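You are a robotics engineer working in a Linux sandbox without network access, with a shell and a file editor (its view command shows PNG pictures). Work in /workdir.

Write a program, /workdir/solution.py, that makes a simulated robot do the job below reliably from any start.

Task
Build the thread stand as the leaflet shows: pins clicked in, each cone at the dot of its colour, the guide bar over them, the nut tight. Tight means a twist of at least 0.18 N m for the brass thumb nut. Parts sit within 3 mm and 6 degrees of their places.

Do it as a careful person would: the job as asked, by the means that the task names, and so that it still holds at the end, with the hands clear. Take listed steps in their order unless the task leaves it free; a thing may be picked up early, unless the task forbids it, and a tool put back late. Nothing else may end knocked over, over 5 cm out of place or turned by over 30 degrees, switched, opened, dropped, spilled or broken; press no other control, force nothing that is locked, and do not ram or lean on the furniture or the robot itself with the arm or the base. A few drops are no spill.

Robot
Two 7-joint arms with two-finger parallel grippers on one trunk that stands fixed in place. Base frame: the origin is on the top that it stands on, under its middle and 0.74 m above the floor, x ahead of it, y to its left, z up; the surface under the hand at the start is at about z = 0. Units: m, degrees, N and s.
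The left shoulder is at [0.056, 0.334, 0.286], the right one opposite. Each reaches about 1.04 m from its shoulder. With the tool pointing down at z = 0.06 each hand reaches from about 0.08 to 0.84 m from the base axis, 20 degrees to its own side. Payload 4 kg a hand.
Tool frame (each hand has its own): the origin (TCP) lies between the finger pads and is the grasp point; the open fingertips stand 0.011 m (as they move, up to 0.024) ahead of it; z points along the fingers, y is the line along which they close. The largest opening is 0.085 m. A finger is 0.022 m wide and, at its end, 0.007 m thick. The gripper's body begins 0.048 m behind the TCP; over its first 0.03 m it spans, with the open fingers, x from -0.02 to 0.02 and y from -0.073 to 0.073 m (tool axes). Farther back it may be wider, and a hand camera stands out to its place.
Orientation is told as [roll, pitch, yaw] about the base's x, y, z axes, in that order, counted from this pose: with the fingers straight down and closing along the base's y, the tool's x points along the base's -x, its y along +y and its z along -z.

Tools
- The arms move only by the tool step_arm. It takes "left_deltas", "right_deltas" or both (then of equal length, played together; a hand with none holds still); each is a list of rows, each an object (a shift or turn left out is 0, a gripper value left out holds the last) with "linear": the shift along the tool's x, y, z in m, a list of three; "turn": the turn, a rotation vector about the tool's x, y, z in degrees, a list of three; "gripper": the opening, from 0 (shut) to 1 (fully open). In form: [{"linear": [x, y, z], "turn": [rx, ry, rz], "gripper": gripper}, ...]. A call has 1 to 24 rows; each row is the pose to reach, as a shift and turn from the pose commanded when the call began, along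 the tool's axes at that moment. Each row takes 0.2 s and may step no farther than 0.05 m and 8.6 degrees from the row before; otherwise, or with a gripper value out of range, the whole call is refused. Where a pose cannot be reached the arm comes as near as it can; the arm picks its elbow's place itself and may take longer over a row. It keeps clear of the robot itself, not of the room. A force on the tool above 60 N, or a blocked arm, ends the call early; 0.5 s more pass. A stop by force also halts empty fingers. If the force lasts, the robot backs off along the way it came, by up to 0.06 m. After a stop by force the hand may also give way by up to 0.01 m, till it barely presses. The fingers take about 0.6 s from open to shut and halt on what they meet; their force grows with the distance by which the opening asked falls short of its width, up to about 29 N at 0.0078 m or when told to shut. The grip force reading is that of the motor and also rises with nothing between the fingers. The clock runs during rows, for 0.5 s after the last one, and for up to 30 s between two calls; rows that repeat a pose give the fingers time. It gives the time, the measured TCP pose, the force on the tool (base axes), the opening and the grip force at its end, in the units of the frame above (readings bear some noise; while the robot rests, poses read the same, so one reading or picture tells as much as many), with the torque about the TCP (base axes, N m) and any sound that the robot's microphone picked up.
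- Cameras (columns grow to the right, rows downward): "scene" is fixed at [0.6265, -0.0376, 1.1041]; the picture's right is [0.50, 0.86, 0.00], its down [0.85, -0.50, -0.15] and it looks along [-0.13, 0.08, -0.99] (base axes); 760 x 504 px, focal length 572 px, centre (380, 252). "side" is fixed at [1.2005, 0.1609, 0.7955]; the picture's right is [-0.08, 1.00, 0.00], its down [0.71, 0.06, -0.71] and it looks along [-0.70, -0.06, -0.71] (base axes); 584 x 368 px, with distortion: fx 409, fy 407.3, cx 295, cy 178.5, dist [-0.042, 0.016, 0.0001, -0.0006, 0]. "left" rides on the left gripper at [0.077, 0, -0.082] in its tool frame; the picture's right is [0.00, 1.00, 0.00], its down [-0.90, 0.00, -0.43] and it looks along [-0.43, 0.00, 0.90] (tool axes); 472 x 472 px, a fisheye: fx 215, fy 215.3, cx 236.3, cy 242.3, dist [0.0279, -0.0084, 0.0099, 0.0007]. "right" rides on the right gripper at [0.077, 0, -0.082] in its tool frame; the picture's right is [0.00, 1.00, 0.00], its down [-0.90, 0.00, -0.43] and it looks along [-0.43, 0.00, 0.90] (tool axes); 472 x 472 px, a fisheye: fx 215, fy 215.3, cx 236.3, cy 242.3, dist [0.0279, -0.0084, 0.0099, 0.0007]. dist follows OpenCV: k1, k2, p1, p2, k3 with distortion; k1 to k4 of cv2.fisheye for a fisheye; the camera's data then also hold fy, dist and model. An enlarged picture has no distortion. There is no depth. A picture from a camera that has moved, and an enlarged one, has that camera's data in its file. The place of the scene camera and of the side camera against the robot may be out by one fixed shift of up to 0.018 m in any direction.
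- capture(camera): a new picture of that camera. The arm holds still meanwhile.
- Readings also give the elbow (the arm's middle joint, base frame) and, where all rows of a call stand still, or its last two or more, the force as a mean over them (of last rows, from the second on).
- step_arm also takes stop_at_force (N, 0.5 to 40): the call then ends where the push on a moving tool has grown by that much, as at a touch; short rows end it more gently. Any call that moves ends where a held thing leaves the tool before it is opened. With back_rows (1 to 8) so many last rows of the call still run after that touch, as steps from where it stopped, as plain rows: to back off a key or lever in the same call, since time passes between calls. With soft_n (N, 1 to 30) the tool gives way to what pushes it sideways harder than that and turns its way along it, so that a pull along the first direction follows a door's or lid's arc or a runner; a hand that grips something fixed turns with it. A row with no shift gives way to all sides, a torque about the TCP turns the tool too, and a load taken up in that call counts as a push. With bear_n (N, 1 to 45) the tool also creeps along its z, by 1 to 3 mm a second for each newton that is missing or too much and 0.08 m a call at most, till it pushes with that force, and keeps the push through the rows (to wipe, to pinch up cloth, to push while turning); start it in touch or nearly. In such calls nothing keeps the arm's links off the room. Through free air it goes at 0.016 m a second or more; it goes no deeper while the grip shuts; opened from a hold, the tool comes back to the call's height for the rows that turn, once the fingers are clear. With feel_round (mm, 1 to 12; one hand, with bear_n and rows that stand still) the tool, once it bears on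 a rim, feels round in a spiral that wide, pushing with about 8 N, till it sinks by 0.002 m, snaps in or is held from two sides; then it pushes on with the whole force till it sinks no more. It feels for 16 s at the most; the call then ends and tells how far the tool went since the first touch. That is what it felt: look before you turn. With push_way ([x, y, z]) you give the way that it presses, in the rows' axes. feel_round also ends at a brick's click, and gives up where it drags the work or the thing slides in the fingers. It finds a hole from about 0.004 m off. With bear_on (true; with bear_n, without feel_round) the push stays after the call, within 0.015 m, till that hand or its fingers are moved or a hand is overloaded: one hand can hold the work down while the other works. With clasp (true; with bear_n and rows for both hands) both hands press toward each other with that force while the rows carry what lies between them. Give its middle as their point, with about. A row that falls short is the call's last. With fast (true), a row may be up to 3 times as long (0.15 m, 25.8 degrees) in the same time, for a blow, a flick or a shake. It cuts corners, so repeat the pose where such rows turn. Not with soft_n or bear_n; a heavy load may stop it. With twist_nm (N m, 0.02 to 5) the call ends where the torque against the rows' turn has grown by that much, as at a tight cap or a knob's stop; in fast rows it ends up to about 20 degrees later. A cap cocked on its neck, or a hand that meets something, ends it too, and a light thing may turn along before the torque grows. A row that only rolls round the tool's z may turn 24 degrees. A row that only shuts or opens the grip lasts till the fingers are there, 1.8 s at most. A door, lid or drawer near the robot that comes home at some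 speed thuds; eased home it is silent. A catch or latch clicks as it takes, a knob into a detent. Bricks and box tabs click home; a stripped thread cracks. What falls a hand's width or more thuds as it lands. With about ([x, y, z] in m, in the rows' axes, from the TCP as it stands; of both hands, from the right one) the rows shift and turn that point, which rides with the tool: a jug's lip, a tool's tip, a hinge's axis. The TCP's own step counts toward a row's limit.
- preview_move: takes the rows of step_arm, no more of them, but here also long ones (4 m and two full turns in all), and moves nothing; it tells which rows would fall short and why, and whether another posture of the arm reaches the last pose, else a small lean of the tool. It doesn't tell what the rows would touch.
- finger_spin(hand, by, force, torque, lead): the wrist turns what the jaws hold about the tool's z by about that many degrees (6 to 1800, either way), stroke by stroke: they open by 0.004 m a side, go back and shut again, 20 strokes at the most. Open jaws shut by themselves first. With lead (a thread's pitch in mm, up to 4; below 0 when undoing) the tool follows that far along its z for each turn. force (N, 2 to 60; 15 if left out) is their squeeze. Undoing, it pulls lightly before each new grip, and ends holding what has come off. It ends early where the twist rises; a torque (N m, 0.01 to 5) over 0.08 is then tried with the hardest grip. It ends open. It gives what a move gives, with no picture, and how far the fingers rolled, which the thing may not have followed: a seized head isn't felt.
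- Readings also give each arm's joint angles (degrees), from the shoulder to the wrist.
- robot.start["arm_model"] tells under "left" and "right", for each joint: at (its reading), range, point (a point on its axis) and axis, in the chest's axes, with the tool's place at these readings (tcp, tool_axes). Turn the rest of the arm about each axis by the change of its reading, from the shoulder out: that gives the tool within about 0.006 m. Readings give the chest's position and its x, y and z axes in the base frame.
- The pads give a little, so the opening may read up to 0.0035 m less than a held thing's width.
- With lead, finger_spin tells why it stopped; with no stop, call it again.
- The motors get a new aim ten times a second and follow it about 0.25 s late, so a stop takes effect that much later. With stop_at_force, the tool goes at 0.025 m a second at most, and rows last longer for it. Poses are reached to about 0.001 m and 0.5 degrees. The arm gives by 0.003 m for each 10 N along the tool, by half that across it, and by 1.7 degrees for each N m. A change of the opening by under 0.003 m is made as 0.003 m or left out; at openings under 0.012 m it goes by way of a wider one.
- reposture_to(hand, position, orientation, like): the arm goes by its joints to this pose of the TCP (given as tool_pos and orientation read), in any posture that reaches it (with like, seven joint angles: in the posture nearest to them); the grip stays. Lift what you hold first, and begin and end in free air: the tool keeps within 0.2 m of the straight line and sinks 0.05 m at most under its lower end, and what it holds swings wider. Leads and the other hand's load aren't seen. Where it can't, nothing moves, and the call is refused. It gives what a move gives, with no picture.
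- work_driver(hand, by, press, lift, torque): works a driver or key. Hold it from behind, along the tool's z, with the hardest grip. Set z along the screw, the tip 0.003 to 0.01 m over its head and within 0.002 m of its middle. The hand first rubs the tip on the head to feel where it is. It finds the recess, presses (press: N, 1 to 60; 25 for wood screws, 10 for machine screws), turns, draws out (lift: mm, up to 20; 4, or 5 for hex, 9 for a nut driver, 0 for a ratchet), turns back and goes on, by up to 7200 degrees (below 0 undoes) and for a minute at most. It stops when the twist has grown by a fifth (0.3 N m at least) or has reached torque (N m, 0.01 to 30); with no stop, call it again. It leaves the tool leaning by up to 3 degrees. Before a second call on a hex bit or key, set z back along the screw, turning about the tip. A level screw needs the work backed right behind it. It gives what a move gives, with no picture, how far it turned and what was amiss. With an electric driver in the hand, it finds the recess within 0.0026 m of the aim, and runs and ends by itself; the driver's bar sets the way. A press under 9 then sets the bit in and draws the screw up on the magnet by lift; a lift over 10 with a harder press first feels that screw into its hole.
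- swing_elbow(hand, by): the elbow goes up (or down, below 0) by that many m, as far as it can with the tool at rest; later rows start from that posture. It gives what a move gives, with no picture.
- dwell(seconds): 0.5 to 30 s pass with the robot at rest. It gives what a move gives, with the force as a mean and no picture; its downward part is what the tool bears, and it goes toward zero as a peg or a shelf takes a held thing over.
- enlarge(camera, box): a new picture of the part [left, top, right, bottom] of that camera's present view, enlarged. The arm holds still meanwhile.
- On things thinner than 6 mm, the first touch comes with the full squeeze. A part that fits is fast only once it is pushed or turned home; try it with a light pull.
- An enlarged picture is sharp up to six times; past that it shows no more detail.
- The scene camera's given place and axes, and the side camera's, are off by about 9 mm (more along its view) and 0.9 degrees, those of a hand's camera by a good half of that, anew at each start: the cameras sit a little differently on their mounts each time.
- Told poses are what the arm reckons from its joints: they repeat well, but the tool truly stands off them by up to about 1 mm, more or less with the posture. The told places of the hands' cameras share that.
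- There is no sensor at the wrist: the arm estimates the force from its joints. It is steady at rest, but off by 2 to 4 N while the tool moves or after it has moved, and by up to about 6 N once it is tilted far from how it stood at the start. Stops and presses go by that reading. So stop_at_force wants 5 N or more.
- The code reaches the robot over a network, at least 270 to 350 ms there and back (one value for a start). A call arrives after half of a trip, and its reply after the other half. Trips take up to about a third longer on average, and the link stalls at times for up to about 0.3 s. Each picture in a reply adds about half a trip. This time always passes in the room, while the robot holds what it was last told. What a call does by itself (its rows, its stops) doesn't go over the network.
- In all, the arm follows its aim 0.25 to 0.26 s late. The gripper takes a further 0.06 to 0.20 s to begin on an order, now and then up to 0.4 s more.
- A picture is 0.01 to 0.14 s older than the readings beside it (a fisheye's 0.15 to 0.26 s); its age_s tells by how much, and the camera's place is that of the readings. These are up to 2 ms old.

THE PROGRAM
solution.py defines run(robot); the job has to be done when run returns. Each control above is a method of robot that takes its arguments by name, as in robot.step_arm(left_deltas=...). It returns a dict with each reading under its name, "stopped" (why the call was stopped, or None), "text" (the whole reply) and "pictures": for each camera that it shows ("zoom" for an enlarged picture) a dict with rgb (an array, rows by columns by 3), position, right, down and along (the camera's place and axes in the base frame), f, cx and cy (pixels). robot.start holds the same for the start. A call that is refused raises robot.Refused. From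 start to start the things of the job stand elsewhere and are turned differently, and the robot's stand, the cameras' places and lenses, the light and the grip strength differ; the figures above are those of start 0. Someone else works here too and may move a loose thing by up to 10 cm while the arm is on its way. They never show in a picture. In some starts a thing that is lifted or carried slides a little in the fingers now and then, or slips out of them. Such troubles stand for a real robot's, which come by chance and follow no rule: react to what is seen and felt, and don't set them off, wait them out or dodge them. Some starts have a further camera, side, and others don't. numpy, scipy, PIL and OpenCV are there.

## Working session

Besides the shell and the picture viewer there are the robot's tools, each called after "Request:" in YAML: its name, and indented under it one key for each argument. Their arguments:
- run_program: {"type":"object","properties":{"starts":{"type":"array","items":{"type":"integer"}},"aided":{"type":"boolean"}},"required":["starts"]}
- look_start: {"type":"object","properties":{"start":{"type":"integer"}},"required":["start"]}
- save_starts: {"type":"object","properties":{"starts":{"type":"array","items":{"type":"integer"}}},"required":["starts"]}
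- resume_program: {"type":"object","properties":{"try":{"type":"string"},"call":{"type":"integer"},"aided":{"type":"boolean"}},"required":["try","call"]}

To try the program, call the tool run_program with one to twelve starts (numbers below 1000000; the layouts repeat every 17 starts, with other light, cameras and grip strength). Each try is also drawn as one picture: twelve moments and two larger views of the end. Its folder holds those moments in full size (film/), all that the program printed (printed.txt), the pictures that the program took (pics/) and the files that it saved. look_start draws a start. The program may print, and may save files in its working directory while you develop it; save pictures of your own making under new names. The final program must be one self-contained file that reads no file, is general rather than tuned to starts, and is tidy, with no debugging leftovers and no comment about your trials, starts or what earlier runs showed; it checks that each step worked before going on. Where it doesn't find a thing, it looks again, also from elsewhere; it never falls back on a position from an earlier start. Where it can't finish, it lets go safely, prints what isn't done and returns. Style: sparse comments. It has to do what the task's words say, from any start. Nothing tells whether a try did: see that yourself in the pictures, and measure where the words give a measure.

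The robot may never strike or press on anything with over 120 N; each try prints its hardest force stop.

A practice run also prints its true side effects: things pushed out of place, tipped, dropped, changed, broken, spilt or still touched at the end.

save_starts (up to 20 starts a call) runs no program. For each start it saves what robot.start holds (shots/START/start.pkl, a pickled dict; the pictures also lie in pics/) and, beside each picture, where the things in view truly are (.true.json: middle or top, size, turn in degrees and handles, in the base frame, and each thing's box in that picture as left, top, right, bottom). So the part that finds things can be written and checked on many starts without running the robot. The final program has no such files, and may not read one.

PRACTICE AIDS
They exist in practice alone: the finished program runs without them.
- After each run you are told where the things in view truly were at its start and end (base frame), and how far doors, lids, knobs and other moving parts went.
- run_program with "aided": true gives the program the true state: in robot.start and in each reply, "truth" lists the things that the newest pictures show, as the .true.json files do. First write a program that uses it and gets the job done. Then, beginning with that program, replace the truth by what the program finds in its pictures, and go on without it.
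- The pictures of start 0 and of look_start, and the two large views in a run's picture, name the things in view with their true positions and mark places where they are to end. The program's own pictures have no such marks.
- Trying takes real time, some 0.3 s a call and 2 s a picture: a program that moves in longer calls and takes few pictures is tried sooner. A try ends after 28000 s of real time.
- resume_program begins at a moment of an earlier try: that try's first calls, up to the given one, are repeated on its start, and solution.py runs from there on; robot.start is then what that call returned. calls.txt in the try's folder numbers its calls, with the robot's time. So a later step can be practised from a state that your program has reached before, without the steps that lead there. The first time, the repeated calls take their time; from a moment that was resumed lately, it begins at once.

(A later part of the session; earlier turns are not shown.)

```bash
cd /workdir && wc -l src/*.py && cat src/f_job.py
```

```text
  183 src/a_geom.py
  191 src/b_parts.py
  318 src/c_vision.py
  225 src/d_arm.py
  321 src/e_cell.py
  631 src/f_job.py
 1869 total


class Way:
    """How a part is handled, in mm: where the TCP holds it, its width there, how deep it enters, and where
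    along it the pads take it when it lies on its side. Holds come in groups that differ by a spin only."""

    def __init__(self, part, grip, width, entry, sides=(), spins=(range(0, 360, 20),), leans=(0, -12, 12, -25, 25, -35, 35)):
        self.part, self.grip, self.width, self.entry = part, np.array(grip) * MM, width * MM, entry * MM
        self.opening = self.width + 22 * MM
        self.standing = [(1.2 * abs(lean), [self.top_hold(spin, lean) for spin in group]) for lean in leans for group in spins]
        self.lying = [(8 * rank + abs(lean - 65), [self.side_hold(z * MM, spin, sign * lean)])
                      for rank, z in enumerate(sides) for lean in range(45, 140, 10) for spin, sign in ((180, 1), (0, -1))]
        self.handy = self.side_hold(sides[0] * MM, 180, 55) if sides else None

    def corners(self, hold):
        return hold([[x, 0, fingertip(self.width)] for x in (-11 * MM, 11 * MM)])

    def top_hold(self, spin, lean):
        """The pads stay above the part's foot."""
        hold = tool_pose(self.grip, spin, lean)
        return hold * Pose([0, 0, min(0, self.corners(hold)[:, 2].min() - 1.7 * MM) / math.cos(math.radians(lean))])

    def side_hold(self, z, spin, lean):
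        """The pads reach a little beyond the part's axis."""
        hold = tool_pose([0, 0, 0], spin, lean)
        hold = hold.moved([0.35 * self.width, 0, z] - max(self.corners(hold), key=lambda corner: corner[0]))
        return hold.raised(max(0, 1.7 * MM - self.corners(hold)[:, 2].min()))

    def holds(self, lying):
        """Groups of holds, each with its cost, in which only the pads touch the part."""
        balls = np.array([ball for ball in hand_balls(self.width) if ball[2] < -0.04])
        return [(cost, group) for cost, group in (self.lying if lying else self.standing)
                if (self.part.distance(group[0](balls[:, :3])) - balls[:, 3]).min() > 4 * MM]


WAYS = {way.part: way for way in (
    Way(PIN, (0, 0, 68), 10, 14, (65, 48)),
    Way(HOLDER, (0, 0, 38), 36, 76, (36, 24)),
    Way(CONE, (0, 0, 80), 46, 70.5, (74, 55, 36)),
    Way(MAST, (0, 0, 208), 14, 28, (125, 165, 85), (range(0, 360, 90),)),
    Way(BAR, (0, -8, 22), 24, 20, (), ((90,), (270,))),
    Way(NUT, (0, 0, 26), 27.6, 10, (12,)))}
HOVER = 0.08
STEM = np.array([(0, 12, 10), (0, -72, 10)]) * MM
PECKS = np.array([(0, 0), (0, 0), (0, 0), (1, 0), (-1, 0), (0, 1), (0, -1), (1.8, 0), (-1.8, 0)]) * MM
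TIGHT = 0.27


class Step:
    """A part and its seat on a host; the offset is in the host's frame."""

    def __init__(self, thing, host, offset, base, colour=None):
        self.thing, self.host, self.offset, self.base, self.colour = thing, host, np.array(offset), base, colour
        self.way = WAYS[thing.part]
        self.origin = Thing(thing.part, thing.local, thing.parent)
        self.rejected, self.fumbles = [], 0

    @property
    def seat(self):
        return upright(self.host.pose(self.offset), self.base.pose.yaw)

    @property
    def mouth(self):
        return upright(self.host.pose(self.offset + UP * self.way.entry), self.base.pose.yaw)

    @property
    def nests(self):
        """Where the part may have dropped into place: its seat, or the hole that it came from."""
        seat = Thing(self.thing.part, self.base.pose.inv() * self.seat, self.base)
        return [seat, self.origin] if self.origin.parent else [seat]

    @property
    def seated(self):
        return self.thing.parent is self.base

    def squared(self, pose):
        """The yaw nearest to a pose's in which the part fits its seat."""
        period = self.thing.part.period
        return pose.yaw - wrap(pose.yaw - self.seat.yaw, period) if period else pose.yaw

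    def __str__(self):
        return f"{self.colour} cone" if self.colour else self.thing.part.name


class Job:
    def __init__(self, robot):
        self.cell = Cell(robot)
        self.arm = self.cell.arms[0]
        self.shunned = []
        self.steps, self.done = [], []

    @property
    def clicked(self):
        return "snap" in self.cell.heard

    def merit(self, arm, poses, opening, rise, skip=()):
        """How good tool poses are for joint room and clearance; below 0 where they won't do."""
        merits = np.full(len(poses), -999.0)
        for i, (pose, gap) in enumerate(zip(poses, arm.clearance(poses, opening, skip, load=False))):
            margin = min(arm.margin(pose), arm.margin(pose.raised(rise))) if gap > 0.5 * MM else 0
            if margin > 3:
                failures = sum(who is arm and np.linalg.norm((pose.p - bad.p)[:2]) < 0.04 and pose.gap(bad)[1] < 25
                               for who, bad in self.shunned)
                merits[i] = 100 + min(margin, 35) + min(gap, 0.02) * 1000 - 25 * min(failures, 3)
        return merits

    def seatings(self, arm, step, hold):
        """The tool's poses with the part in its seat, and their merits."""
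        poses = [step.seat * upright([0, 0, 0], spin) * hold for spin in range(0, 360, step.thing.part.period or 20)]
        merits = self.merit(arm, poses, step.way.opening, step.way.entry + 0.045, [step.thing])
        return poses, merits - 999 * (step.thing.part is NUT and hold.tilt < 172)

    def landings(self, arm, step, hold, tilt=0):
        """The tool's poses with the part on a free spot of the table, and their merits.
        A part is laid down only so that it can be taken again and stood up."""
        places, room = self.cell.free_places(step.thing, tilt)
        merits = np.where(room > 0.015, 400 * np.minimum(room, 0.06), -999)
        for grasp in [hold] + [step.way.handy] * bool(tilt):
            merits += self.merit(arm, [place * grasp for place in places], step.way.opening, HOVER, [step.thing])
        return [place * hold for place in places], merits

    def takings(self, step):
        """The ways to take a part, each with its merit; a lying pin may be taken by either end."""
        thing = step.thing
        poses = [thing.pose] + [thing.pose.spun(180, thing.middle)] * (thing.part is PIN and thing.pose.lying)
        for arm, pose, (cost, holds) in itertools.product(self.cell.arms, poses, step.way.holds(thing.pose.lying)):
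            merits = self.merit(arm, [pose * hold for hold in holds], step.way.opening, HOVER, [thing])
            if merits.max() > 0:
                yield merits.max() - cost + 25 * arm.calibrated + 10 * (arm is self.arm), arm, pose, holds[merits.argmax()]

    def plan(self, step):
        """The arm and its pose on the part that suit both the taking and the setting."""
        thing = step.thing
        for radius in (0, 0.04, 0.09):
            self.cell.clearing = thing.middle[:2], radius
            options = list(self.takings(step))
            for setting in (self.seatings, *(partial(self.landings, tilt=tilt) for tilt in thing.part.tilts)):
                merits = [take + setting(arm, step, hold)[1].max() for take, arm, _, hold in options]
                if max(merits, default=0) > 0:
                    _, arm, pose, hold = options[np.argmax(merits)]
                    thing.put(pose, thing.parent)
                    return arm, hold
        raise Trouble(f"the {thing} is out of reach")

    def ready(self, arm):
        self.cell.make_way(arm)
        self.arm = arm
        if not arm.calibrated:
            self.cell.calibrate(arm)

    def choose_cone(self, step):
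        loose = [cone for cone in self.cell.all(CONE) if cone.parent is None and cone not in step.rejected]
        if not loose:
            step.rejected = []
            raise Trouble(f"no {step} is to be seen")
        step.thing = max(loose, key=lambda cone: (cone.colour == step.colour, cone is step.thing))

    def sight(self, thing):
        """Finds the thing from above it; False if it had to be sought elsewhere."""
        arm, cell, block = self.arm, self.cell, thing.parent
        found = cell.refind(arm, block or thing, 0.78 if block else 0)
        if block:
            poses = leanings(thing.part, upright(thing.pose.p, block.pose.yaw))
            view = arm.look(thing.points, 0.08 * thing.part.top + 0.005)
            fit = view.best_of(thing.part, poses, [2 * MM, 2 * MM, 0.5 * MM, 1, 1, 1], cell.others(thing), 3)
            if fit.good(0.6, 0.2):
                thing.put(fit.pose, block)
                return True
            if found:
                thing.put(thing.pose, lost=True)
                raise Trouble(f"the {thing} is not in the block")
        if not found:
            self.shunned.append((arm, arm.pose))
            cell.seek(block or thing)
        return found

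    def hover(self, step):
        """Takes the open hand over the part and finds it there; gives the hold."""
        for _ in range(7):
            if step.colour:
                self.choose_cone(step)
            thing = step.thing
            if thing.lost:
                self.cell.seek(thing)
            arm, hold = self.plan(step)
            self.ready(arm)
            expected = thing.pose
            arm.travel((expected * hold).raised(HOVER), step.way.opening)
            if self.sight(thing):
                if thing.colour != step.colour:
                    step.rejected.append(thing)
                elif apart(thing.part, expected, thing.pose) < 0.015:
                    return hold
        raise Trouble(f"the {step} could not be made out")

    def fetch(self, step):
        hold = self.hover(step)
        arm, thing, way = self.arm, step.thing, step.way
        lying, grasp = thing.pose.lying, thing.pose * hold
        arm.reach(grasp.raised(HOVER - 0.015))
        if not arm.creep(grasp, 5 * MM):
            raise Trouble(f"the hand met something on its way down to the {thing}")
        if not lying:
            slack = [MM, MM, 0.4 * MM, 0.5, 0.5, 1]
            fit = arm.look(thing.points).fit(thing.part, thing.pose, slack, 2 * MM, self.cell.others(thing))
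            if not fit.good(0.3, 0.1):
                raise Trouble(f"the {thing} is not between the fingers")
            if fit.good(0.5, 0.1):
                thing.put(fit.pose, thing.parent)
        arm.grip(0)
        if not -0.006 < arm.opening - way.width < 0.004:
            raise Trouble(f"the fingers did not close on the {thing}")
        thing.put(thing.pose, arm)
        thing.local.p[1] -= thing.local(way.grip * [1, 1, 0.5])[1]
        if lying:
            thing.local = hold.inv()
        arm.held, arm.width = thing, arm.opening
        self.lift()
        if lying:
            self.gauge()

    def lift(self):
        """Draws the held part straight up until it is clear."""
        arm = self.arm
        poses = [arm.commanded.raised(rise) for rise in np.arange(0.03, 0.125, 0.01)]
        clear = [pose for pose in poses if min(t.distance((pose * arm.held.local)(arm.held.part.balls[:, :3])).min()
                                               for t in self.cell.others(arm.held)) > 0.008]
        if not arm.slide((clear or poses)[0], 0.01):
            raise Trouble(f"the {arm.held} was not lifted")

    def gauge(self):
        """Measures how the part sits in the hand; gives how far it has slid or swung."""
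        arm, thing = self.arm, self.arm.held
        points = thing.pose(STEM) if thing.part is BAR else thing.points
        view = arm.look(np.vstack([points, points - thing.pose.R[:, 2] * min(0.03, thing.part.top / 2)]), 0.015)
        slack = [MM, MM, MM, 1.5, 1.5, 1 if thing.part.period else 0]
        fit = view.fit(thing.part, view.tool * thing.local, slack, 2 * MM)
        pads = Pose([0, 0, 0.015], rot((0, 1, 0), math.degrees(math.atan2(-thing.local.R[0, 2], -thing.local.R[2, 2]))))
        before, after = view.tool * pads, pads.inv() * thing.local
        for swing, coarse in ((21, 1), (66, 2)):
            shifts = [np.array([x, 0, z]) * MM for x in range(-6, 7, coarse) for z in range(-12, 43, coarse)]
            turns = [rot((0, 1, 0), angle) for angle in np.arange(-swing, swing + 1, 1.5 * coarse)]
            poses = [before * Pose(shift, turn) * after for turn in turns for shift in shifts]
            slid = view.best_of(thing.part, [before * after] + poses, slack)
            fit = slid if slid.seen > 0.2 and slid.support > fit.support + 0.08 else fit
            if fit.good(0.65, 0.2):
                break
        if not fit.good(0.5, 0.2):
            raise Trouble(f"the {thing} can't be made out in the hand")
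        was, thing.local = thing.local, view.tool.inv() * fit.pose
        return apart(thing.part, was, thing.local)

    def put_down(self, step):
        """Stands the held part on a free spot of the table, or else lays it there."""
        arm, thing = self.arm, self.arm.held
        for _ in range(3):
            for tilt in thing.part.tilts:
                poses, merits = self.landings(arm, step, thing.local.inv(), tilt)
                if merits.max() > 0:
                    break
            else:
                raise Trouble(f"there is no room to put the {thing} down")
            place = poses[merits.argmax()] * thing.local
            arm.travel(poses[merits.argmax()].raised(0.045))
            with suppress(Trouble):
                if self.gauge() < 0.02:
                    break
        goal = place * thing.local.inv()
        arm.reach(goal.raised(0.03))
        self.set_free(goal.raised(-2 * MM))

    def set_free(self, goal):
        """Lowers the held part until it touches, and lets go."""
        arm, thing = self.arm, self.arm.held
        if arm.creep(goal.raised(8 * MM), 4 * MM, 8):
            arm.creep(goal, MM, 6)
        thing.put(thing.pose)
        arm.held = None
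        arm.grip(WAYS[thing.part].opening)
        self.withdraw()

    def vantage(self, step):
        """A pose beside the seat from which the camera sees it."""
        arm, thing, cell = self.arm, step.thing, self.cell
        goals, merits = self.seatings(arm, step, thing.local.inv())
        marks = np.vstack([cell.base.pose(BASE.edges[::5, :3]), step.mouth(circle(0, 0, 1, 6)[::3, :3])])
        weights = np.r_[BASE.edges[::5, 7] / BASE.edges[::5, 7].sum(), np.full(10, 0.1)]
        options = []
        for i in np.argsort(-merits)[:8]:
            back, side = rot(UP, split(goals[i])[0])[:, :2].T
            size = min(thing.part.radius, 0.03) + 0.008
            for shift in (back * size, side * (size + 0.01), -side * (size + 0.01), -back * 0.08):
                pose = goals[i].moved(step.mouth.p - step.seat.p + shift).raised(0.04)
                if merits[i] > 0 and arm.margin(pose) > 3 and arm.clearance([pose])[0] > 0.008:
                    blocking = cell.others(thing) + [Thing(thing.part, pose * thing.local)]
                    seen = arm.preview(pose).free(marks, cell.base, [t for t in blocking if t is not cell.base]) @ weights
< truncated lines 305-308 >
..., key=lambda option: option[0])[1]

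    def fit_base(self):
        cell, base = self.cell, self.cell.base
        view = self.arm.look(base.pose(BASE_MARKS), 0.03)
        return view.fit(BASE, base.pose, [3 * MM, 3 * MM, 0.7 * MM, 0, 0, 1], 3 * MM, cell.others(base))

    def survey_base(self):
        """Measures the base from where the hand is; False if it is missing from its place."""
        fit = self.fit_base()
        if fit.seen < 0.1:
            return True
        if not fit.good(0.7, 0.1) and self.cell.refind(self.arm, self.cell.base):
            fit = self.fit_base()
        if fit.good(0.6, 0.1):
            self.cell.base.put(fit.pose)
        return fit.good(0.6, 0.1)

    def survey_host(self, step):
        """Measures how the pin or mast that takes the part leans."""
        arm, cell, base, host = self.arm, self.cell, self.cell.base, step.host
        if host is not base:
            part = STUD if step.thing.part is NUT else host.part
            view = arm.look(step.mouth([[0, 0, 0], [0, 0, -0.02]]), 0.015)
            fit = view.best_of(part, leanings(MAST, host.pose, 1.3), [0.1 * MM, 0.1 * MM, 0, 0.5, 0.5, 0], cell.others(host), 3)
            if fit.good(0.55, 0.15):
                host.put(fit.pose, base)

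    def bring(self, step):
        """Carries the part to beside its seat and measures both."""
        for _ in range(5):
            expected = step.mouth.p
            self.arm.travel(self.vantage(step))
            slid = self.gauge()
            if not self.survey_base():
                self.cell.seek(self.cell.base)
            elif np.linalg.norm(step.mouth.p - expected) < 0.01 and slid < 0.015:
                return self.survey_host(step)
        raise Trouble("the base could not be made out")

    def line_up(self, step):
        """Takes the part to just over its seat; gives the tool's pose with the part at the mouth."""
        arm, thing = self.arm, step.thing
        goal = upright(step.mouth.p, step.squared(thing.pose)) * thing.local.inv()
        if arm.pose.gap(goal)[0] > 0.02:
            arm.reach(goal.raised(max(0.018, arm.pose.p[2] - goal.p[2] - 0.01)))
        if not arm.creep(goal.raised(8 * MM), 5 * MM):
            raise Trouble(f"the {thing} met something over its seat")
        return goal

    def enter(self, step):
        """Lowers the part until it is in its seat, trying round about where it meets the rim."""
        arm, thing = self.arm, step.thing

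        def depth():
            return step.mouth.p[2] - thing.pose.p[2]

        goal = self.line_up(step)
        for count, peck in enumerate(PECKS):
            if count == 2:
                arm.reach(arm.commanded.raised(0.01))
                self.gauge()
                goal = self.line_up(step)
            pose = goal.moved(rot(UP, split(goal)[0]) @ [*peck, 0])
            if arm.creep(pose.raised(3 * MM), 3 * MM, 9):
                arm.creep(pose.raised(-4.5 * MM), 1.3 * MM, 9)
            if depth() > 2.3 * MM:
                break
            arm.slide(arm.commanded.raised(4 * MM))
        else:
            arm.creep(goal.raised(MM), 2 * MM, 9)
            arm.bear(8, 3, feel_round=4)
            if depth() < 2.3 * MM:
                raise Trouble(f"the {thing} did not go in")
        if thing.part is NUT:
            return
        short = 5.5 * MM if thing.part is PIN else 2 * MM
        for _ in range(3):
            arm.creep(arm.commanded.moved(step.seat.p - step.mouth.p + UP * (depth() - 1.5 * MM)), 4 * MM)
            if thing.part is BAR and depth() < step.way.entry - short:
                arm.bear(10, 3, feel_round=3)
            if depth() > step.way.entry - short or self.clicked:
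                return
        raise Trouble(f"the {thing} jammed")

    def seat_part(self, step):
        """Takes the part to its seat, starts it there and lets go."""
        for regrasps in (2, 1, 0):
            if not self.arm.held:
                self.fetch(step)
            if not regrasps or self.seatings(self.arm, step, step.thing.local.inv())[1].max() > 0:
                break
            self.put_down(step)
        arm, thing = self.arm, step.thing
        self.cell.heard = ""
        self.bring(step)
        self.enter(step)
        if not self.clicked:
            fit = self.fit_base()
            if fit.seen > 0.2 and fit.support < 0.3:
                raise Trouble("the base has moved")
        for sway in (0, MM):
            if thing.part is PIN and not self.clicked:
                arm.bear(18, sway=sway)
        place = step.seat.p
        if thing.part is NUT:
            arm.act("finger_spin", by=900, lead=1.0, torque=0.25)
            place[2] = thing.pose.p[2]
        thing.put(upright(place, step.squared(thing.pose)), self.cell.base)
        arm.held = None
        arm.grip(step.way.opening)
        self.withdraw()

    def withdraw(self):
        arm = self.arm
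        rises = [rise for rise in (HOVER, 0.06, 0.045) if arm.margin(arm.pose.raised(rise)) > 2]
        arm.reach(arm.pose.raised((rises or [0.03])[0]))

    def click(self, step):
        """Presses a pin on its top with the shut fingers until it clicks."""
        arm, top = self.arm, step.thing.pose([0, 0, PIN.top])
        poses = [tool_pose(top, spin, lean) * Pose([0, 0, -fingertip(0)]) for lean in (0, -12, 12, -25, 25) for spin in range(0, 360, 20)]
        merits = self.merit(arm, poses, 0, 0.03, [step.thing]) - [2 * abs(split(p)[1]) + p.gap(arm.pose)[1] / 20 for p in poses]
        pose = poses[merits.argmax()]
        arm.travel(pose.raised(0.025), 0)
        arm.creep(pose.raised(-MM), 2 * MM, 8)
        for force, sway in ((28, 0), (28, 2 * MM), (38, 2 * MM), (45, 3 * MM)):
            if not self.clicked:
                arm.bear(force, sway=sway)
        arm.reach(pose.raised(0.03))
        arm.grip(step.way.opening)
        arm.reach(pose.raised(0.05))
        self.inspect(step)
        if not self.clicked:
            raise Trouble("the pin does not click in")

    def over_nut(self, step, height):
        """The tool's pose for the nut at a height over its seat, with room for the wrist to turn."""
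        bearing = self.arm.bearing(step.seat.p)
        yaw = bearing + np.clip((split(self.arm.pose)[0] - bearing) % 360, 60, 320)
        return tool_pose(step.seat.p + step.way.grip + UP * height, yaw)

    def twist(self, step):
        """Turns the snug nut a little farther; gives the twist that it held."""
        arm = self.arm
        arm.grip(step.way.opening)
        arm.reach(self.over_nut(step, 0))
        arm.grip(0)
        if abs(arm.opening - step.way.width) > 0.005:
            raise Trouble("the nut is not on the stud")
        arm.play([arm.commanded * upright([0, 0, 0], turn) for turn in (1, 2, 3, 4, 5, 6, 6)])
        loaded = arm.reading("ft_torque")[2]
        arm.grip(step.way.opening)
        return loaded - arm.reading("ft_torque")[2]

    def tighten(self, step):
        """Runs the nut down and turns it until the wrist holds the twist."""
        arm, twist = self.arm, 0.0
        pose = self.over_nut(step, max(step.thing.pose.p[2] - step.seat.p[2], 1.5 * MM))
        arm.travel(pose.raised(0.04), step.way.opening)
        if not arm.creep(pose, 5 * MM):
            raise Trouble("the hand met something on its way down to the nut")
        for _ in range(6):
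            if not arm.act("finger_spin", by=900, lead=1.0, torque=0.25)["stopped"]:
                height = max(arm.pose.p[2] - step.way.grip[2] - step.seat.p[2], 1.5 * MM)
                arm.reach(tool_pose(step.seat.raised(height)(step.way.grip), split(arm.pose)[0]))
                continue
            for _ in range(12):
                twist = self.twist(step)
                if not 0.07 < twist < TIGHT:
                    break
            if twist >= TIGHT:
                step.thing.put(step.seat, self.cell.base)
                self.withdraw()
                self.inspect(step)
                if step.thing.pose.p[2] - step.seat.p[2] > 2.5 * MM:
                    raise Trouble("the nut is stuck above the bar")
                return
        raise Trouble("the nut does not get tight")

    def nudge(self, way, place, direction, beyond):
        """Pushes the nut with one pad until it stands so far beyond a place, and eases off."""
        arm = self.arm
        poses = [tool_pose(place + way.grip, heading(direction) + turn) for turn in (90, 270)]
        pose = max(poses, key=lambda pose: min(arm.margin(pose), 25) - pose.gap(arm.pose)[1] / 30)
        arm.travel(pose.raised(0.04), way.opening)
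        arm.reach(pose, 0.01)
        room = (arm.opening - way.width) / 2
        arm.slide(pose.moved(direction * (room + beyond)), MM)
        arm.slide(pose.moved(direction * (room - 2 * MM)), 0.3 * MM)
        arm.reach(pose)

    def straighten(self, bar, nut):
        """The bar's weight tips the mast in its socket; rocking it back moves its foot so that it stands upright."""
        for _ in range(6):
            self.survey_base()
            self.inspect(bar)
            true = self.cell.base.pose * Pose(SOCKET + UP * (SHOULDER - WAYS[MAST].entry))
            aside, back, _ = true.inv()(bar.thing.pose(BAR.middle / 2)) - BAR.middle / 2
            if math.hypot(aside, back) < 1.8 * MM:
                return
            with suppress(Trouble):
                if abs(aside) > 1.4 * MM:
                    place = bar.thing.pose([0, 0, BAR.top])[:2] - true.R[:2, 0] * aside
                    self.nudge(nut.way, np.r_[place, nut.seat.p[2]], -np.sign(aside) * true.R[:, 0], 0)
                else:
                    self.nudge(nut.way, true([0, 0, BAR.top]), true.R[:, 1], 3.7 * MM)
            self.withdraw()
        raise Trouble("the mast still leans")

    def seen_in_seat(self, step):
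        thing = step.thing
        view = self.arm.look(thing.points, 0.02)
        if thing.part is BAR:
            poses = scatter(thing.pose, [3 * MM, 3 * MM, 0, 3, 0, 6], [MM, MM, MM, 1.5, 1, 0.75])
            slack = [MM, MM, MM, 2, 2, 1]
        elif thing.part is NUT:
            poses, slack = scatter(thing.pose, [3 * MM, 3 * MM, 6 * MM, 0, 0, 0], [MM] * 6), [MM, MM, MM, 1, 1, 0]
        elif thing.part is MAST:
            poses, slack = leanings(MAST, step.seat, 1.5), [0.2 * MM, 0.2 * MM, 0, 0.5, 0.5, 0.5]
        else:
            poses, slack = scatter(thing.pose, [0, 0, 6 * MM, 0, 0, 0], [MM] * 6), [0.3 * MM, 0.3 * MM, 2 * MM, 0.5, 0.5, 0.5]
        fit = view.best_of(thing.part, poses, slack, self.cell.others(thing), 3)
        if not fit.good(0.55, 0.2) or abs(fit.pose.p[2] - step.seat.p[2]) > (12 if thing.part is NUT else 6) * MM:
            return False
        if thing.part in (MAST, BAR, NUT):
            thing.put(fit.pose, self.cell.base)
        return True

    def inspect(self, step):
        """Checks by pictures, from several sides if need be, that the part is in its seat."""
        arm, cell, thing = self.arm, self.cell, step.thing
        for attempt in range(3):
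            if attempt and cell.overlook(thing.pose([0, 0, thing.part.top]), 0.24, [arm]) and not self.survey_base():
                cell.seek(cell.base)
            elif self.seen_in_seat(step):
                return
        thing.put(thing.pose, lost=True)
        raise Trouble(f"the {thing} is not in its seat")

    def fit_part(self, step):
        if step.thing.lost:
            self.cell.seek(step.thing, step.nests)
        if not step.seated:
            self.seat_part(step)
        self.inspect(step)
        if step.thing.part is PIN and not self.clicked:
            self.click(step)
        if step.thing.part is NUT:
            self.tighten(step)

    def recover(self, step):
        """Gets the hand clear; a part that will not go in is put down to be taken afresh."""
        arm = self.arm
        self.shunned.append((arm, arm.pose))
        if not arm.held:
            arm.grip(max(arm.opening, step.way.opening))
        if arm.pose.p[2] < 0.4:
            self.withdraw()
        if arm.held:
            step.fumbles += 1
            if step.fumbles % 2 == 0:
                self.put_down(step)

    def mount(self, step):
        self.shunned, self.cell.mirages, self.cell.heard = [], [], ""
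        if step.colour:
            self.choose_cone(step)
        for attempt in range(8):
            try:
                if attempt:
                    self.recover(step)
                return self.fit_part(step)
            except Trouble as trouble:
                print(f"Trouble with the {step}: {trouble}.")
        raise Trouble(f"the {step} could not be fitted")

    def prepare(self):
        """Finds the kit, reads the dots and lists the steps in the leaflet's order."""
        cell = self.cell
        cell.lift_hands()
        cell.survey()
        missing = [part.name for part, count in KIT.items() if len(cell.all(part)) < min(count, len(HOLES))]
        if missing:
            raise Trouble("not found: " + ", ".join(missing))
        for arm in cell.arms * 2:
            with suppress(Trouble):
                self.ready(arm)
                break
        readings = [dots for dots in cell.dot_votes if len(set(dots) - {"black"}) == len(DOTS)]
        if not readings:
            raise Trouble("the dots on the base can't be read")
        base, pins, mast = cell.base, cell.all(PIN), cell.all(MAST)[0]
        dots = max(readings, key=readings.count)
        steps = [Step(pin, base, hole - UP * WAYS[PIN].entry, base) for pin, hole in zip(pins, HOLES)]
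        steps += [Step(holder, pin, UP * WAYS[PIN].entry, base) for holder, pin in zip(cell.all(HOLDER), pins)]
        steps += [Step(cone, base, hole + UP * 5.5 * MM, base, dot) for cone, dot, hole in zip(cell.all(CONE), dots, HOLES)]
        steps += [Step(mast, base, SOCKET - UP * WAYS[MAST].entry, base), Step(cell.all(BAR)[0], mast, UP * SHOULDER, base),
                  Step(cell.all(NUT)[0], mast, UP * (SHOULDER + BAR.top), base)]
        self.steps = steps

    def build(self):
        if not self.steps:
            self.prepare()
        while self.steps:
            self.mount(self.steps[0])
            self.done.append(self.steps.pop(0))
        self.straighten(*self.done[-2:])

    def leave(self):
        """Puts down what is held and takes the hands clear."""
        arm = self.arm
        with suppress(Trouble):
            if arm.held:
                self.put_down(self.steps[0])
        with suppress(Trouble):
            if arm.held:
                self.set_free(arm.pose.raised(-arm.held.points[:, 2].min()))
            arm.grip(max(arm.opening, 0.05))
        for arm in self.cell.arms:
            with suppress(Trouble):
                arm.park()


def run(robot):
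    job = Job(robot)
    try:
        job.build()
    except Trouble as trouble:
        print(f"Not finished: {trouble}.")
        print("Not done:", ", ".join(map(str, job.steps)) or ("setting the mast upright" if job.done else "all steps"))
    job.leave()
```

```bash
cd /workdir && cat src/a_geom.py src/b_parts.py
```

```text
"""Builds the thread stand: pins, cone holders, cones, mast, guide bar, thumb nut."""
import itertools
import math
from contextlib import suppress
from functools import partial

import cv2
import numpy as np
from scipy import ndimage
from scipy.optimize import least_squares
from scipy.spatial import ConvexHull
from scipy.spatial.transform import Rotation

MM = 0.001
UP = np.array([0.0, 0.0, 1.0])
HANDS = ("left", "right")
TOOL_DOWN = np.diag([-1.0, 1.0, -1.0])


class Trouble(Exception):
    """A step did not work; it may be tried again."""


def wrap(angle, period=360.0):
    return (angle + period / 2) % period - period / 2


def unit(v):
    return v / (np.linalg.norm(v, axis=-1, keepdims=True) + 1e-12)


def heading(v):
    return math.degrees(math.atan2(v[1], v[0]))


def rot(axis, degrees):
    x, y, z = axis
    k = np.array([[0.0, -z, y], [z, 0.0, -x], [-y, x, 0.0]])
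    a = math.radians(degrees)
    return np.eye(3) + math.sin(a) * k + (1 - math.cos(a)) * k @ k


def turn_of(matrix):
    return Rotation.from_matrix(matrix).as_rotvec(degrees=True)


class Pose:
    def __init__(self, p, R=None):
        self.p = np.array(p, float)
        self.R = np.eye(3) if R is None else np.array(R, float)

    def __mul__(self, other):
        return Pose(self.p + self.R @ other.p, self.R @ other.R)

    def __call__(self, points):
        return np.asarray(points, float) @ self.R.T + self.p

    def inv(self):
        return Pose(-self.R.T @ self.p, self.R.T)

    def moved(self, shift):
        return Pose(self.p + shift, self.R)

    def raised(self, dz):
        return self.moved(UP * dz)

    def nudged(self, step):
        """Shifted and turned (radians) along its own axes."""
        return self * Pose(step[:3], Rotation.from_rotvec(step[3:6]).as_matrix())

    def spun(self, degrees, point):
        """Turned about the plumb line through a point."""
        turn = rot(UP, degrees)
        return Pose(point + turn @ (self.p - point), turn @ self.R)

    def toward(self, other, share):
        turn = Rotation.from_rotvec(turn_of(self.R.T @ other.R) * share, degrees=True)
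        return Pose(self.p + (other.p - self.p) * share, self.R @ turn.as_matrix())

    def gap(self, other):
        return np.linalg.norm(self.p - other.p), np.linalg.norm(turn_of(self.R.T @ other.R))

    @property
    def yaw(self):
        return heading(self.R[:, 0])

    @property
    def tilt(self):
        return math.degrees(math.acos(np.clip(self.R[2, 2], -1, 1)))

    @property
    def lying(self):
        return self.tilt > 45


def scatter(pose, spans, steps):
    """Poses within the spans along (m) and about (degrees) a pose's axes, itself first."""
    ranges = [sorted(np.arange(-round(span / step), round(span / step) + 1) * step, key=abs) for span, step in zip(spans, steps)]
    turns = Rotation.from_rotvec(list(itertools.product(*ranges[3:])), degrees=True).as_matrix()
    shifts = pose(list(itertools.product(*ranges[:3])))
    return [Pose(p, R) for R in pose.R @ turns for p in shifts]


def upright(p, yaw=0.0):
    return Pose(p, rot(UP, yaw))


def tool_pose(p, yaw, lean=0.0, roll=0.0):
    """Fingers down; a lean above 0 lifts the side with the camera."""
    return Pose(p, rot(UP, yaw) @ rot((1, 0, 0), roll) @ rot((0, 1, 0), lean) @ TOOL_DOWN)


def split(pose):
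    """Yaw, lean and roll of a tool pose."""
    x, y, z = pose.R[2]
    return heading(pose.R[:, 1]) - 90, math.degrees(math.atan2(x, -z)), math.degrees(math.asin(y))


class Kinematics:
    """One arm's joints, for planning with the elbow up."""

    def __init__(self, start, hand):
        model = start["arm_model"][hand]
        chest = Pose(start["chest position"], np.array(start["chest axes"]).T)
        self.at = np.array(model["at"], float)
        self.low, self.high = np.array(model["range"], float).T
        self.points = chest(model["point"])
        self.axes = unit(np.array(model["axis"], float) @ chest.R.T)
        self.tool = chest * Pose(model["tcp"], Rotation.from_matrix(np.array(model["tool_axes"]).T).as_matrix())
        self.shoulder = np.array([*self.points[0, :2], self.points[1, 2]])
        self.upper = np.linalg.norm(self.points[3] - self.points[1])
        self.fore = np.linalg.norm(self.points[5] - self.points[3])
        self.hand = np.linalg.norm(self.tool.p - self.points[5])
        self.home = np.array([0.0, 30.0, 0.0, 80.0, 0.0, 70.0, 0.0])

    def forward(self, q):
        R, t = np.eye(3), np.zeros(3)
        points, axes = np.empty((7, 3)), np.empty((7, 3))
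        for i in range(7):
            points[i], axes[i] = R @ self.points[i] + t, R @ self.axes[i]
            turn = rot(axes[i], q[i] - self.at[i])
            R, t = turn @ R, turn @ (t - points[i]) + points[i]
        return Pose(t, R) * self.tool, points, axes

    def forearms(self, poses):
        """Points along the forearm for each tool pose."""
        wrists = np.array([pose.p - pose.R[:, 2] * self.hand for pose in poses])
        way = unit(wrists - self.shoulder)
        reach = np.linalg.norm(wrists - self.shoulder, axis=1, keepdims=True)
        along = (self.upper ** 2 - self.fore ** 2 + reach ** 2) / (2 * reach)
        rise = np.sqrt(np.maximum(self.upper ** 2 - along ** 2, 0))
        elbows = self.shoulder + way * along + unit(UP - way * way[:, 2:]) * rise
        return np.stack([wrists + (elbows - wrists) * share for share in (0.15, 0.3, 0.5)], 1)

    def solve(self, pose):
        """Joint angles with the elbow up, or None where the pose is out of reach."""
        to_wrist = pose.p - pose.R[:, 2] * self.hand - self.shoulder
        reach = np.linalg.norm(to_wrist)
        if not abs(self.upper - self.fore) + 0.02 < reach < self.upper + self.fore - 0.004:
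            return None
        q = self.home.copy()
        _, points, axes = self.forward(q)
        q[0] = wrap(heading(to_wrist) - heading(np.cross(axes[1], UP))) * np.sign(axes[0, 2])
        q[3] = math.degrees(math.acos((reach ** 2 - self.upper ** 2 - self.fore ** 2) / (2 * self.upper * self.fore)))
        q[1] = math.degrees(math.acos(to_wrist[2] / reach) - math.asin(self.fore * math.sin(math.radians(q[3])) / reach))
        _, points, axes = self.forward(q)
        fore, z = unit(points[5] - points[3]), pose.R[:, 2]
        bend = math.degrees(math.acos(np.clip(fore @ z, -1, 1)))
        q[5] = bend
        q[4] = self._angle(axes[4], self.forward(q)[0].R[:, 2], z)
        now, _, axes = self.forward(q)
        q[6] = self._angle(axes[6], now.R[:, 0], pose.R[:, 0])
        return q

    @staticmethod
    def _angle(axis, a, b):
        return math.degrees(math.atan2(axis @ np.cross(a, b), a @ b - (a @ axis) * (b @ axis)))

    def margin(self, q):
        """Degrees to the nearest joint limit or stretched elbow."""
        if q is None:
            return -99.0
        return min((q - self.low).min(), (self.high - q).min(), q[3] - 15, q[5] - 5, 100 - abs(q[4]))


# Shapes of the parts, given in mm with z up from the part's foot. An edge is a row of
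# point, tangent, polarity (+1: darker inside, -1: brighter inside, 0: either) and weight.

def circle(x, y, z, r, polarity=0, weight=1.0):
    a = np.linspace(0, 2 * np.pi, int(np.clip(5 * r, 20, 56)), endpoint=False)
    c, s, o = np.cos(a), np.sin(a), np.ones_like(a)
    return np.c_[(x + r * c) * MM, (y + r * s) * MM, z * MM * o, -s, c, 0 * o, polarity * o, weight * o]


def line(a, b, polarity=0, weight=1.0, count=None):
    a, b = np.array(a, float), np.array(b, float)
    count = count or int(np.clip(np.linalg.norm(b - a) / 5, 7, 36))
    t = np.linspace(0.15, 0.85, count)[:, None] if count <= 8 else (np.arange(count)[:, None] + 0.5) / count
    return np.c_[(a + (b - a) * t) * MM, np.tile([*unit(b - a), polarity, weight], (count, 1))]


def outline(corners, z, polarity=0, weight=1.0):
    return np.vstack([line((*a, z), (*b, z), polarity, weight) for a, b in zip(corners, corners[1:] + corners[:1])])


def rectangle(x, y, z, hx, hy, polarity=0, weight=1.0):
    return outline([(x - hx, y - hy), (x + hx, y - hy), (x + hx, y + hy), (x - hx, y + hy)], z, polarity, weight)


class Part:
    """boxes: (x, y, half x, half y, z0, z1); rounds and flanks: (z0, z1, r0, r1) about the z axis;
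    period: the turn after which it looks the same; tilts: those at which it comes to rest when dropped."""

    def __init__(self, name, top, edges, boxes=(), rounds=(), flanks=(), period=0, tilts=(0,)):
        self.name, self.top, self.period, self.tilts = name, top * MM, period, tilts
        self.edges = np.vstack(edges)
        self.boxes, self.rounds, self.flanks = (np.array(s, float) * MM for s in (boxes, rounds, flanks))
        self.radius = np.linalg.norm(self.edges[:, :2], axis=1).max()
        balls = []
        for z0, z1, r0, r1 in self.rounds:
            for t, a in itertools.product(np.linspace(0, 1, 2 + int((z1 - z0) / 0.02)), np.arange(8) * np.pi / 4):
                r = r0 + (r1 - r0) * t
                balls.append((r * math.cos(a), r * math.sin(a), z0 + (z1 - z0) * t, 0))
            balls.append((0, 0, z0, 0))
        for x, y, hx, hy, z0, z1 in self.boxes:
            spans = ((x - hx, x + hx), (y - hy, y + hy), (z0, z1), (0, 0))
            balls += itertools.product(*({*np.linspace(a, b, 2 + int((b - a) / 0.02))} for a, b in spans))
        self.balls = np.array(balls)
        self.middle = (self.balls.min(0) + self.balls.max(0))[:3] / 2
        spans = [*self.rounds, *((z0, z1, hx, hx) for _, _, hx, _, z0, z1 in self.boxes)]
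        self.keel = np.vstack([np.linspace((r0, 0, z0), (r1, 0, z1), 2 + int((z1 - z0) / (2 * MM))) for z0, z1, r0, r1 in spans])

    def resting(self, place, level=0.0, tilt=0.0):
        """Its pose on a level top, with its middle over a place."""
        pose = Pose([0, 0, 0], rot((0, 1, 0), tilt))
        return pose.moved([*(place[:2] - pose(self.middle)[:2]), level - pose(self.balls[:, :3])[:, 2].min()])

    def distance(self, points):
        x, y, z = np.moveaxis(points, -1, 0)
        nearest = np.full(x.shape, 9.0)
        gaps = [(abs(x - cx) - hx, abs(y - cy) - hy, abs(z - (z0 + z1) / 2) - (z1 - z0) / 2)
                for cx, cy, hx, hy, z0, z1 in self.boxes]
        gaps += [(np.hypot(x, y) - np.interp(z, (z0, z1), (r0, r1)), abs(z - (z0 + z1) / 2) - (z1 - z0) / 2)
                 for z0, z1, r0, r1 in self.rounds]
        for gap in map(np.array, gaps):
            outside = np.sqrt((np.maximum(gap, 0) ** 2).sum(0))
            nearest = np.minimum(nearest, outside + np.minimum(gap.max(0), 0))
        return nearest

    def edges_from(self, eye):
        """The fixed edges and the outlines of the round flanks as seen from a point."""
        edges = [self.edges]
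        for z0, z1, r0, r1 in self.flanks:
            cosine = (r0 + (r1 - r0) / (z1 - z0) * (eye[2] - z0)) / max(np.hypot(*eye[:2]), 1e-6)
            if abs(cosine) < 0.8:
                for a in math.atan2(eye[1], eye[0]) + math.acos(cosine) * np.array([1, -1]):
                    c, s = math.cos(a), math.sin(a)
                    ends = np.array([[r0 * c, r0 * s, z0], [r1 * c, r1 * s, z1]]) / MM
                    edges.append(line(*ends, count=18))
        return np.vstack(edges)


PLATE_TOP = 20 * MM
HOLES = [np.array([x, 0.0, 20.0]) * MM for x in (-78, 0, 78)]
DOTS = [np.array([x, -37.4, 20.3]) * MM for x in (-78, 0, 78)]
SOCKET = np.array([0.0, 65.0, 48.0]) * MM
PIN_SEATS = [np.array([x, 0.0, 6.0]) * MM for x in (-75, -28, 19)]
MAST_SEAT = np.array([72.0, 0.0, 4.0]) * MM
SHOULDER = 225 * MM
REST_TOP = 14 * MM

BASE = Part(
    "base", 20,
    [circle(x, 0, 20, 5.2, 1) for x in (-78, 0, 78)] + [circle(x, -37.4, 20.3, 6) for x in (-78, 0, 78)]
    + [rectangle(0, 65, 48, 7.2, 7.2, 1), rectangle(0, 19.3, 20, 118, 67, 0, 0.15),
       rectangle(0, 19.3, 0, 118, 67, 0, 0.05)],
    boxes=[(0, 19.3, 118, 67, 0, 20), (0, 65, 13.7, 13.7, 20, 48)], period=360)
BLOCK = Part(
    "pin block", 26, [rectangle(0, 0, 26, 100, 35), rectangle(0, 0, 0, 100, 35, 0, 0.3)],
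    boxes=[(0, 0, 100, 35, 0, 26)], period=180)
PIN = Part(
    "pin", 90, [circle(0, 0, 90, 4), circle(0, 0, 89, 5), circle(0, 0, 1, 5)],
    rounds=[(0, 89, 5, 5), (89, 90, 5, 4)], flanks=[(2, 86, 5, 5)], tilts=(0, 90))
HOLDER = Part(
    "cone holder", 50,
    [circle(0, 0, 50, 5.3, 1), circle(0, 0, 50, 12, 0, 0.3), circle(0, 0, 4.3, 19.6, 0, 0.3),
     circle(0, 0, 4.3, 26, 0, 0.6), circle(0, 0, -0.4, 26, 0, 0.6)],
    rounds=[(0, 4, 26, 26), (4, 46, 19.5, 14.3), (46, 50, 14.3, 12)], flanks=[(14, 44, 18.3, 14.55)],
    tilts=(0, 105.6))
CONE = Part(
    "cone", 105,
    [circle(0, 0, 105, 8.1, 1), circle(0, 0, 104.4, 11, 0, 0.3), circle(0, 0, 90, 19.8, 0, 0.4), circle(0, 0, 10, 29, 0, 0.4)],
    rounds=[(0, 10, 23, 22), (10, 90, 29, 19.8), (90, 105, 12.5, 11)], flanks=[(14, 86, 28.5, 20.3)],
    tilts=(0, 96.6))
MAST = Part(
    "mast", 225,
    [rectangle(0, 0, 225, 7, 7), rectangle(0, 0, 1, 7, 7), circle(0, 0, 245, 1.8, 0, 0.3)]
    + [line((x, y, 2), (x, y, 222)) for x in (-7, 7) for y in (-7, 7)],
    boxes=[(0, 0, 7, 7, 0, 225), (0, 0, 4.5, 4.5, 225, 234)], rounds=[(234, 245, 3, 3)], flanks=[(235, 243, 3, 3)],
    period=90, tilts=(0, 90))
STUD = Part(
    "stud", 245, [circle(0, 0, 245, 1.8), circle(0, 0, 243.8, 3, 0, 0.5), circle(0, 0, 234.3, 3, 0, 0.5)],
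    rounds=[(234, 243.8, 3, 3), (243.8, 245, 3, 1.8)], flanks=[(235, 243, 3, 3)])
BAR = Part(
    "guide bar", 10,
    [circle(x, -65, 10.3, r, p) for x in (-78, 0, 78) for r, p in ((5.2, -1), (2.5, 1))]
    + [rectangle(0, 0, 10, 4.7, 4.7, 0, 0.3),
       outline([(-88, -72), (88, -72), (88, -58), (12, -58), (12, 12), (-12, 12), (-12, -58), (-88, -58)], 10, 0, 0.3)],
    boxes=[(0, -65, 88, 7, 0, 10), (0, -23, 12, 35, 0, 10)], period=360)
NUT = Part(
    "nut", 15, [circle(0, 0, 15, 3.2, 1), circle(0, 0, 15, 13.8, 0, 0.5), circle(0, 0, 3.4, 13.7, 0, 0.2)],
    rounds=[(0, 3, 7, 7), (3, 15, 13.8, 13.8)], tilts=(0, 90))

# The flanks of a standing rod mirror the ground, so from afar only its cap tells.
CAPS = {
    PIN: Part("pin", 90, [circle(0, 0, 90, 4.15)], rounds=[(80, 89, 5, 5)]),
    MAST: Part("mast", 225, [rectangle(0, 0, 225, 7, 7)], boxes=[(0, 0, 7, 7, 215, 225), (0, 0, 4.5, 4.5, 225, 234)],
               rounds=[(234, 245, 3, 3)])}


class Thing:
    """A part at a place: loose, or fixed to the thing or hand that carries it."""

    def __init__(self, part, pose, parent=None, colour=None):
        self.part, self.local, self.parent, self.colour = part, pose, parent, colour
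        self.lost = False

    @property
    def pose(self):
        return self.parent.pose * self.local if self.parent else self.local

    def put(self, pose, parent=None, lost=False):
        self.parent, self.lost = parent, lost
        self.local = parent.pose.inv() * pose if parent else pose

    @property
    def middle(self):
        return self.pose(self.part.middle)

    @property
    def points(self):
        return self.pose(self.part.balls[:, :3])

    def distance(self, points):
        return self.part.distance(self.pose.inv()(points))

    def __str__(self):
        return f"{self.colour} {self.part.name}" if self.colour else self.part.name


def leanings(part, pose, most=4.5):
    """The poses that a rod can take in a loose hole."""
    return scatter(pose, [0, 0, 0, most, most, 0], [math.degrees(0.7 * MM / part.top)] * 6)


def fingertip(opening):
    """How far the fingertips stand ahead of the TCP."""
    return 0.011 + math.sqrt(0.05715 ** 2 - (opening / 2 - 0.0057) ** 2) - 0.0437


def hand_balls(opening):
    """The hand as balls (x, y, z, radius) in the tool frame; the pads come first."""
    y, tip = opening / 2 / MM, fingertip(opening) / MM
    pads = [(x, y + 3.7, tip - z, 3.7) for x in (-7.5, 0, 7.5) for z in (3.5, 11, 18.5, 26, 33.5)]
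    side = [(x, y + 9, tip - z, 5.5) for x in (-6, 6) for z in (11, 20, 29)]
    for t in np.linspace(0, 1, 5):
        side += [(x, y + 22 + (38 - y) * t, (tip - 43) * (1 - t) - 82 * t, 9.5) for x in (-6, 6)]
        side += [(x, y + 10 + (3 - y) * t, (tip - 43) * (1 - t) - 76 * t, 9) for x in (-11, 11)]
    side += [(0, 14, -65, 20), (0, 34, -76, 18), (0, 14, -100, 27), (-41, 7, -88, 14), (-41, 7, -103, 14),
             (62, 32, -146, 18), (62, 10, -146, 18)]
    middle = [(0, 0, -z, r) for z, r in ((120, 39), (150, 39), (185, 40), (225, 44), (270, 48), (310, 50))]
    middle += [(73, 0, -95, 17), (87, 0, -92, 17), (50, 0, -110, 12)]
    mirror = np.array([1, -1, 1, 1])
    return np.vstack([pads, pads * mirror, side, side * mirror, middle]) * MM
```

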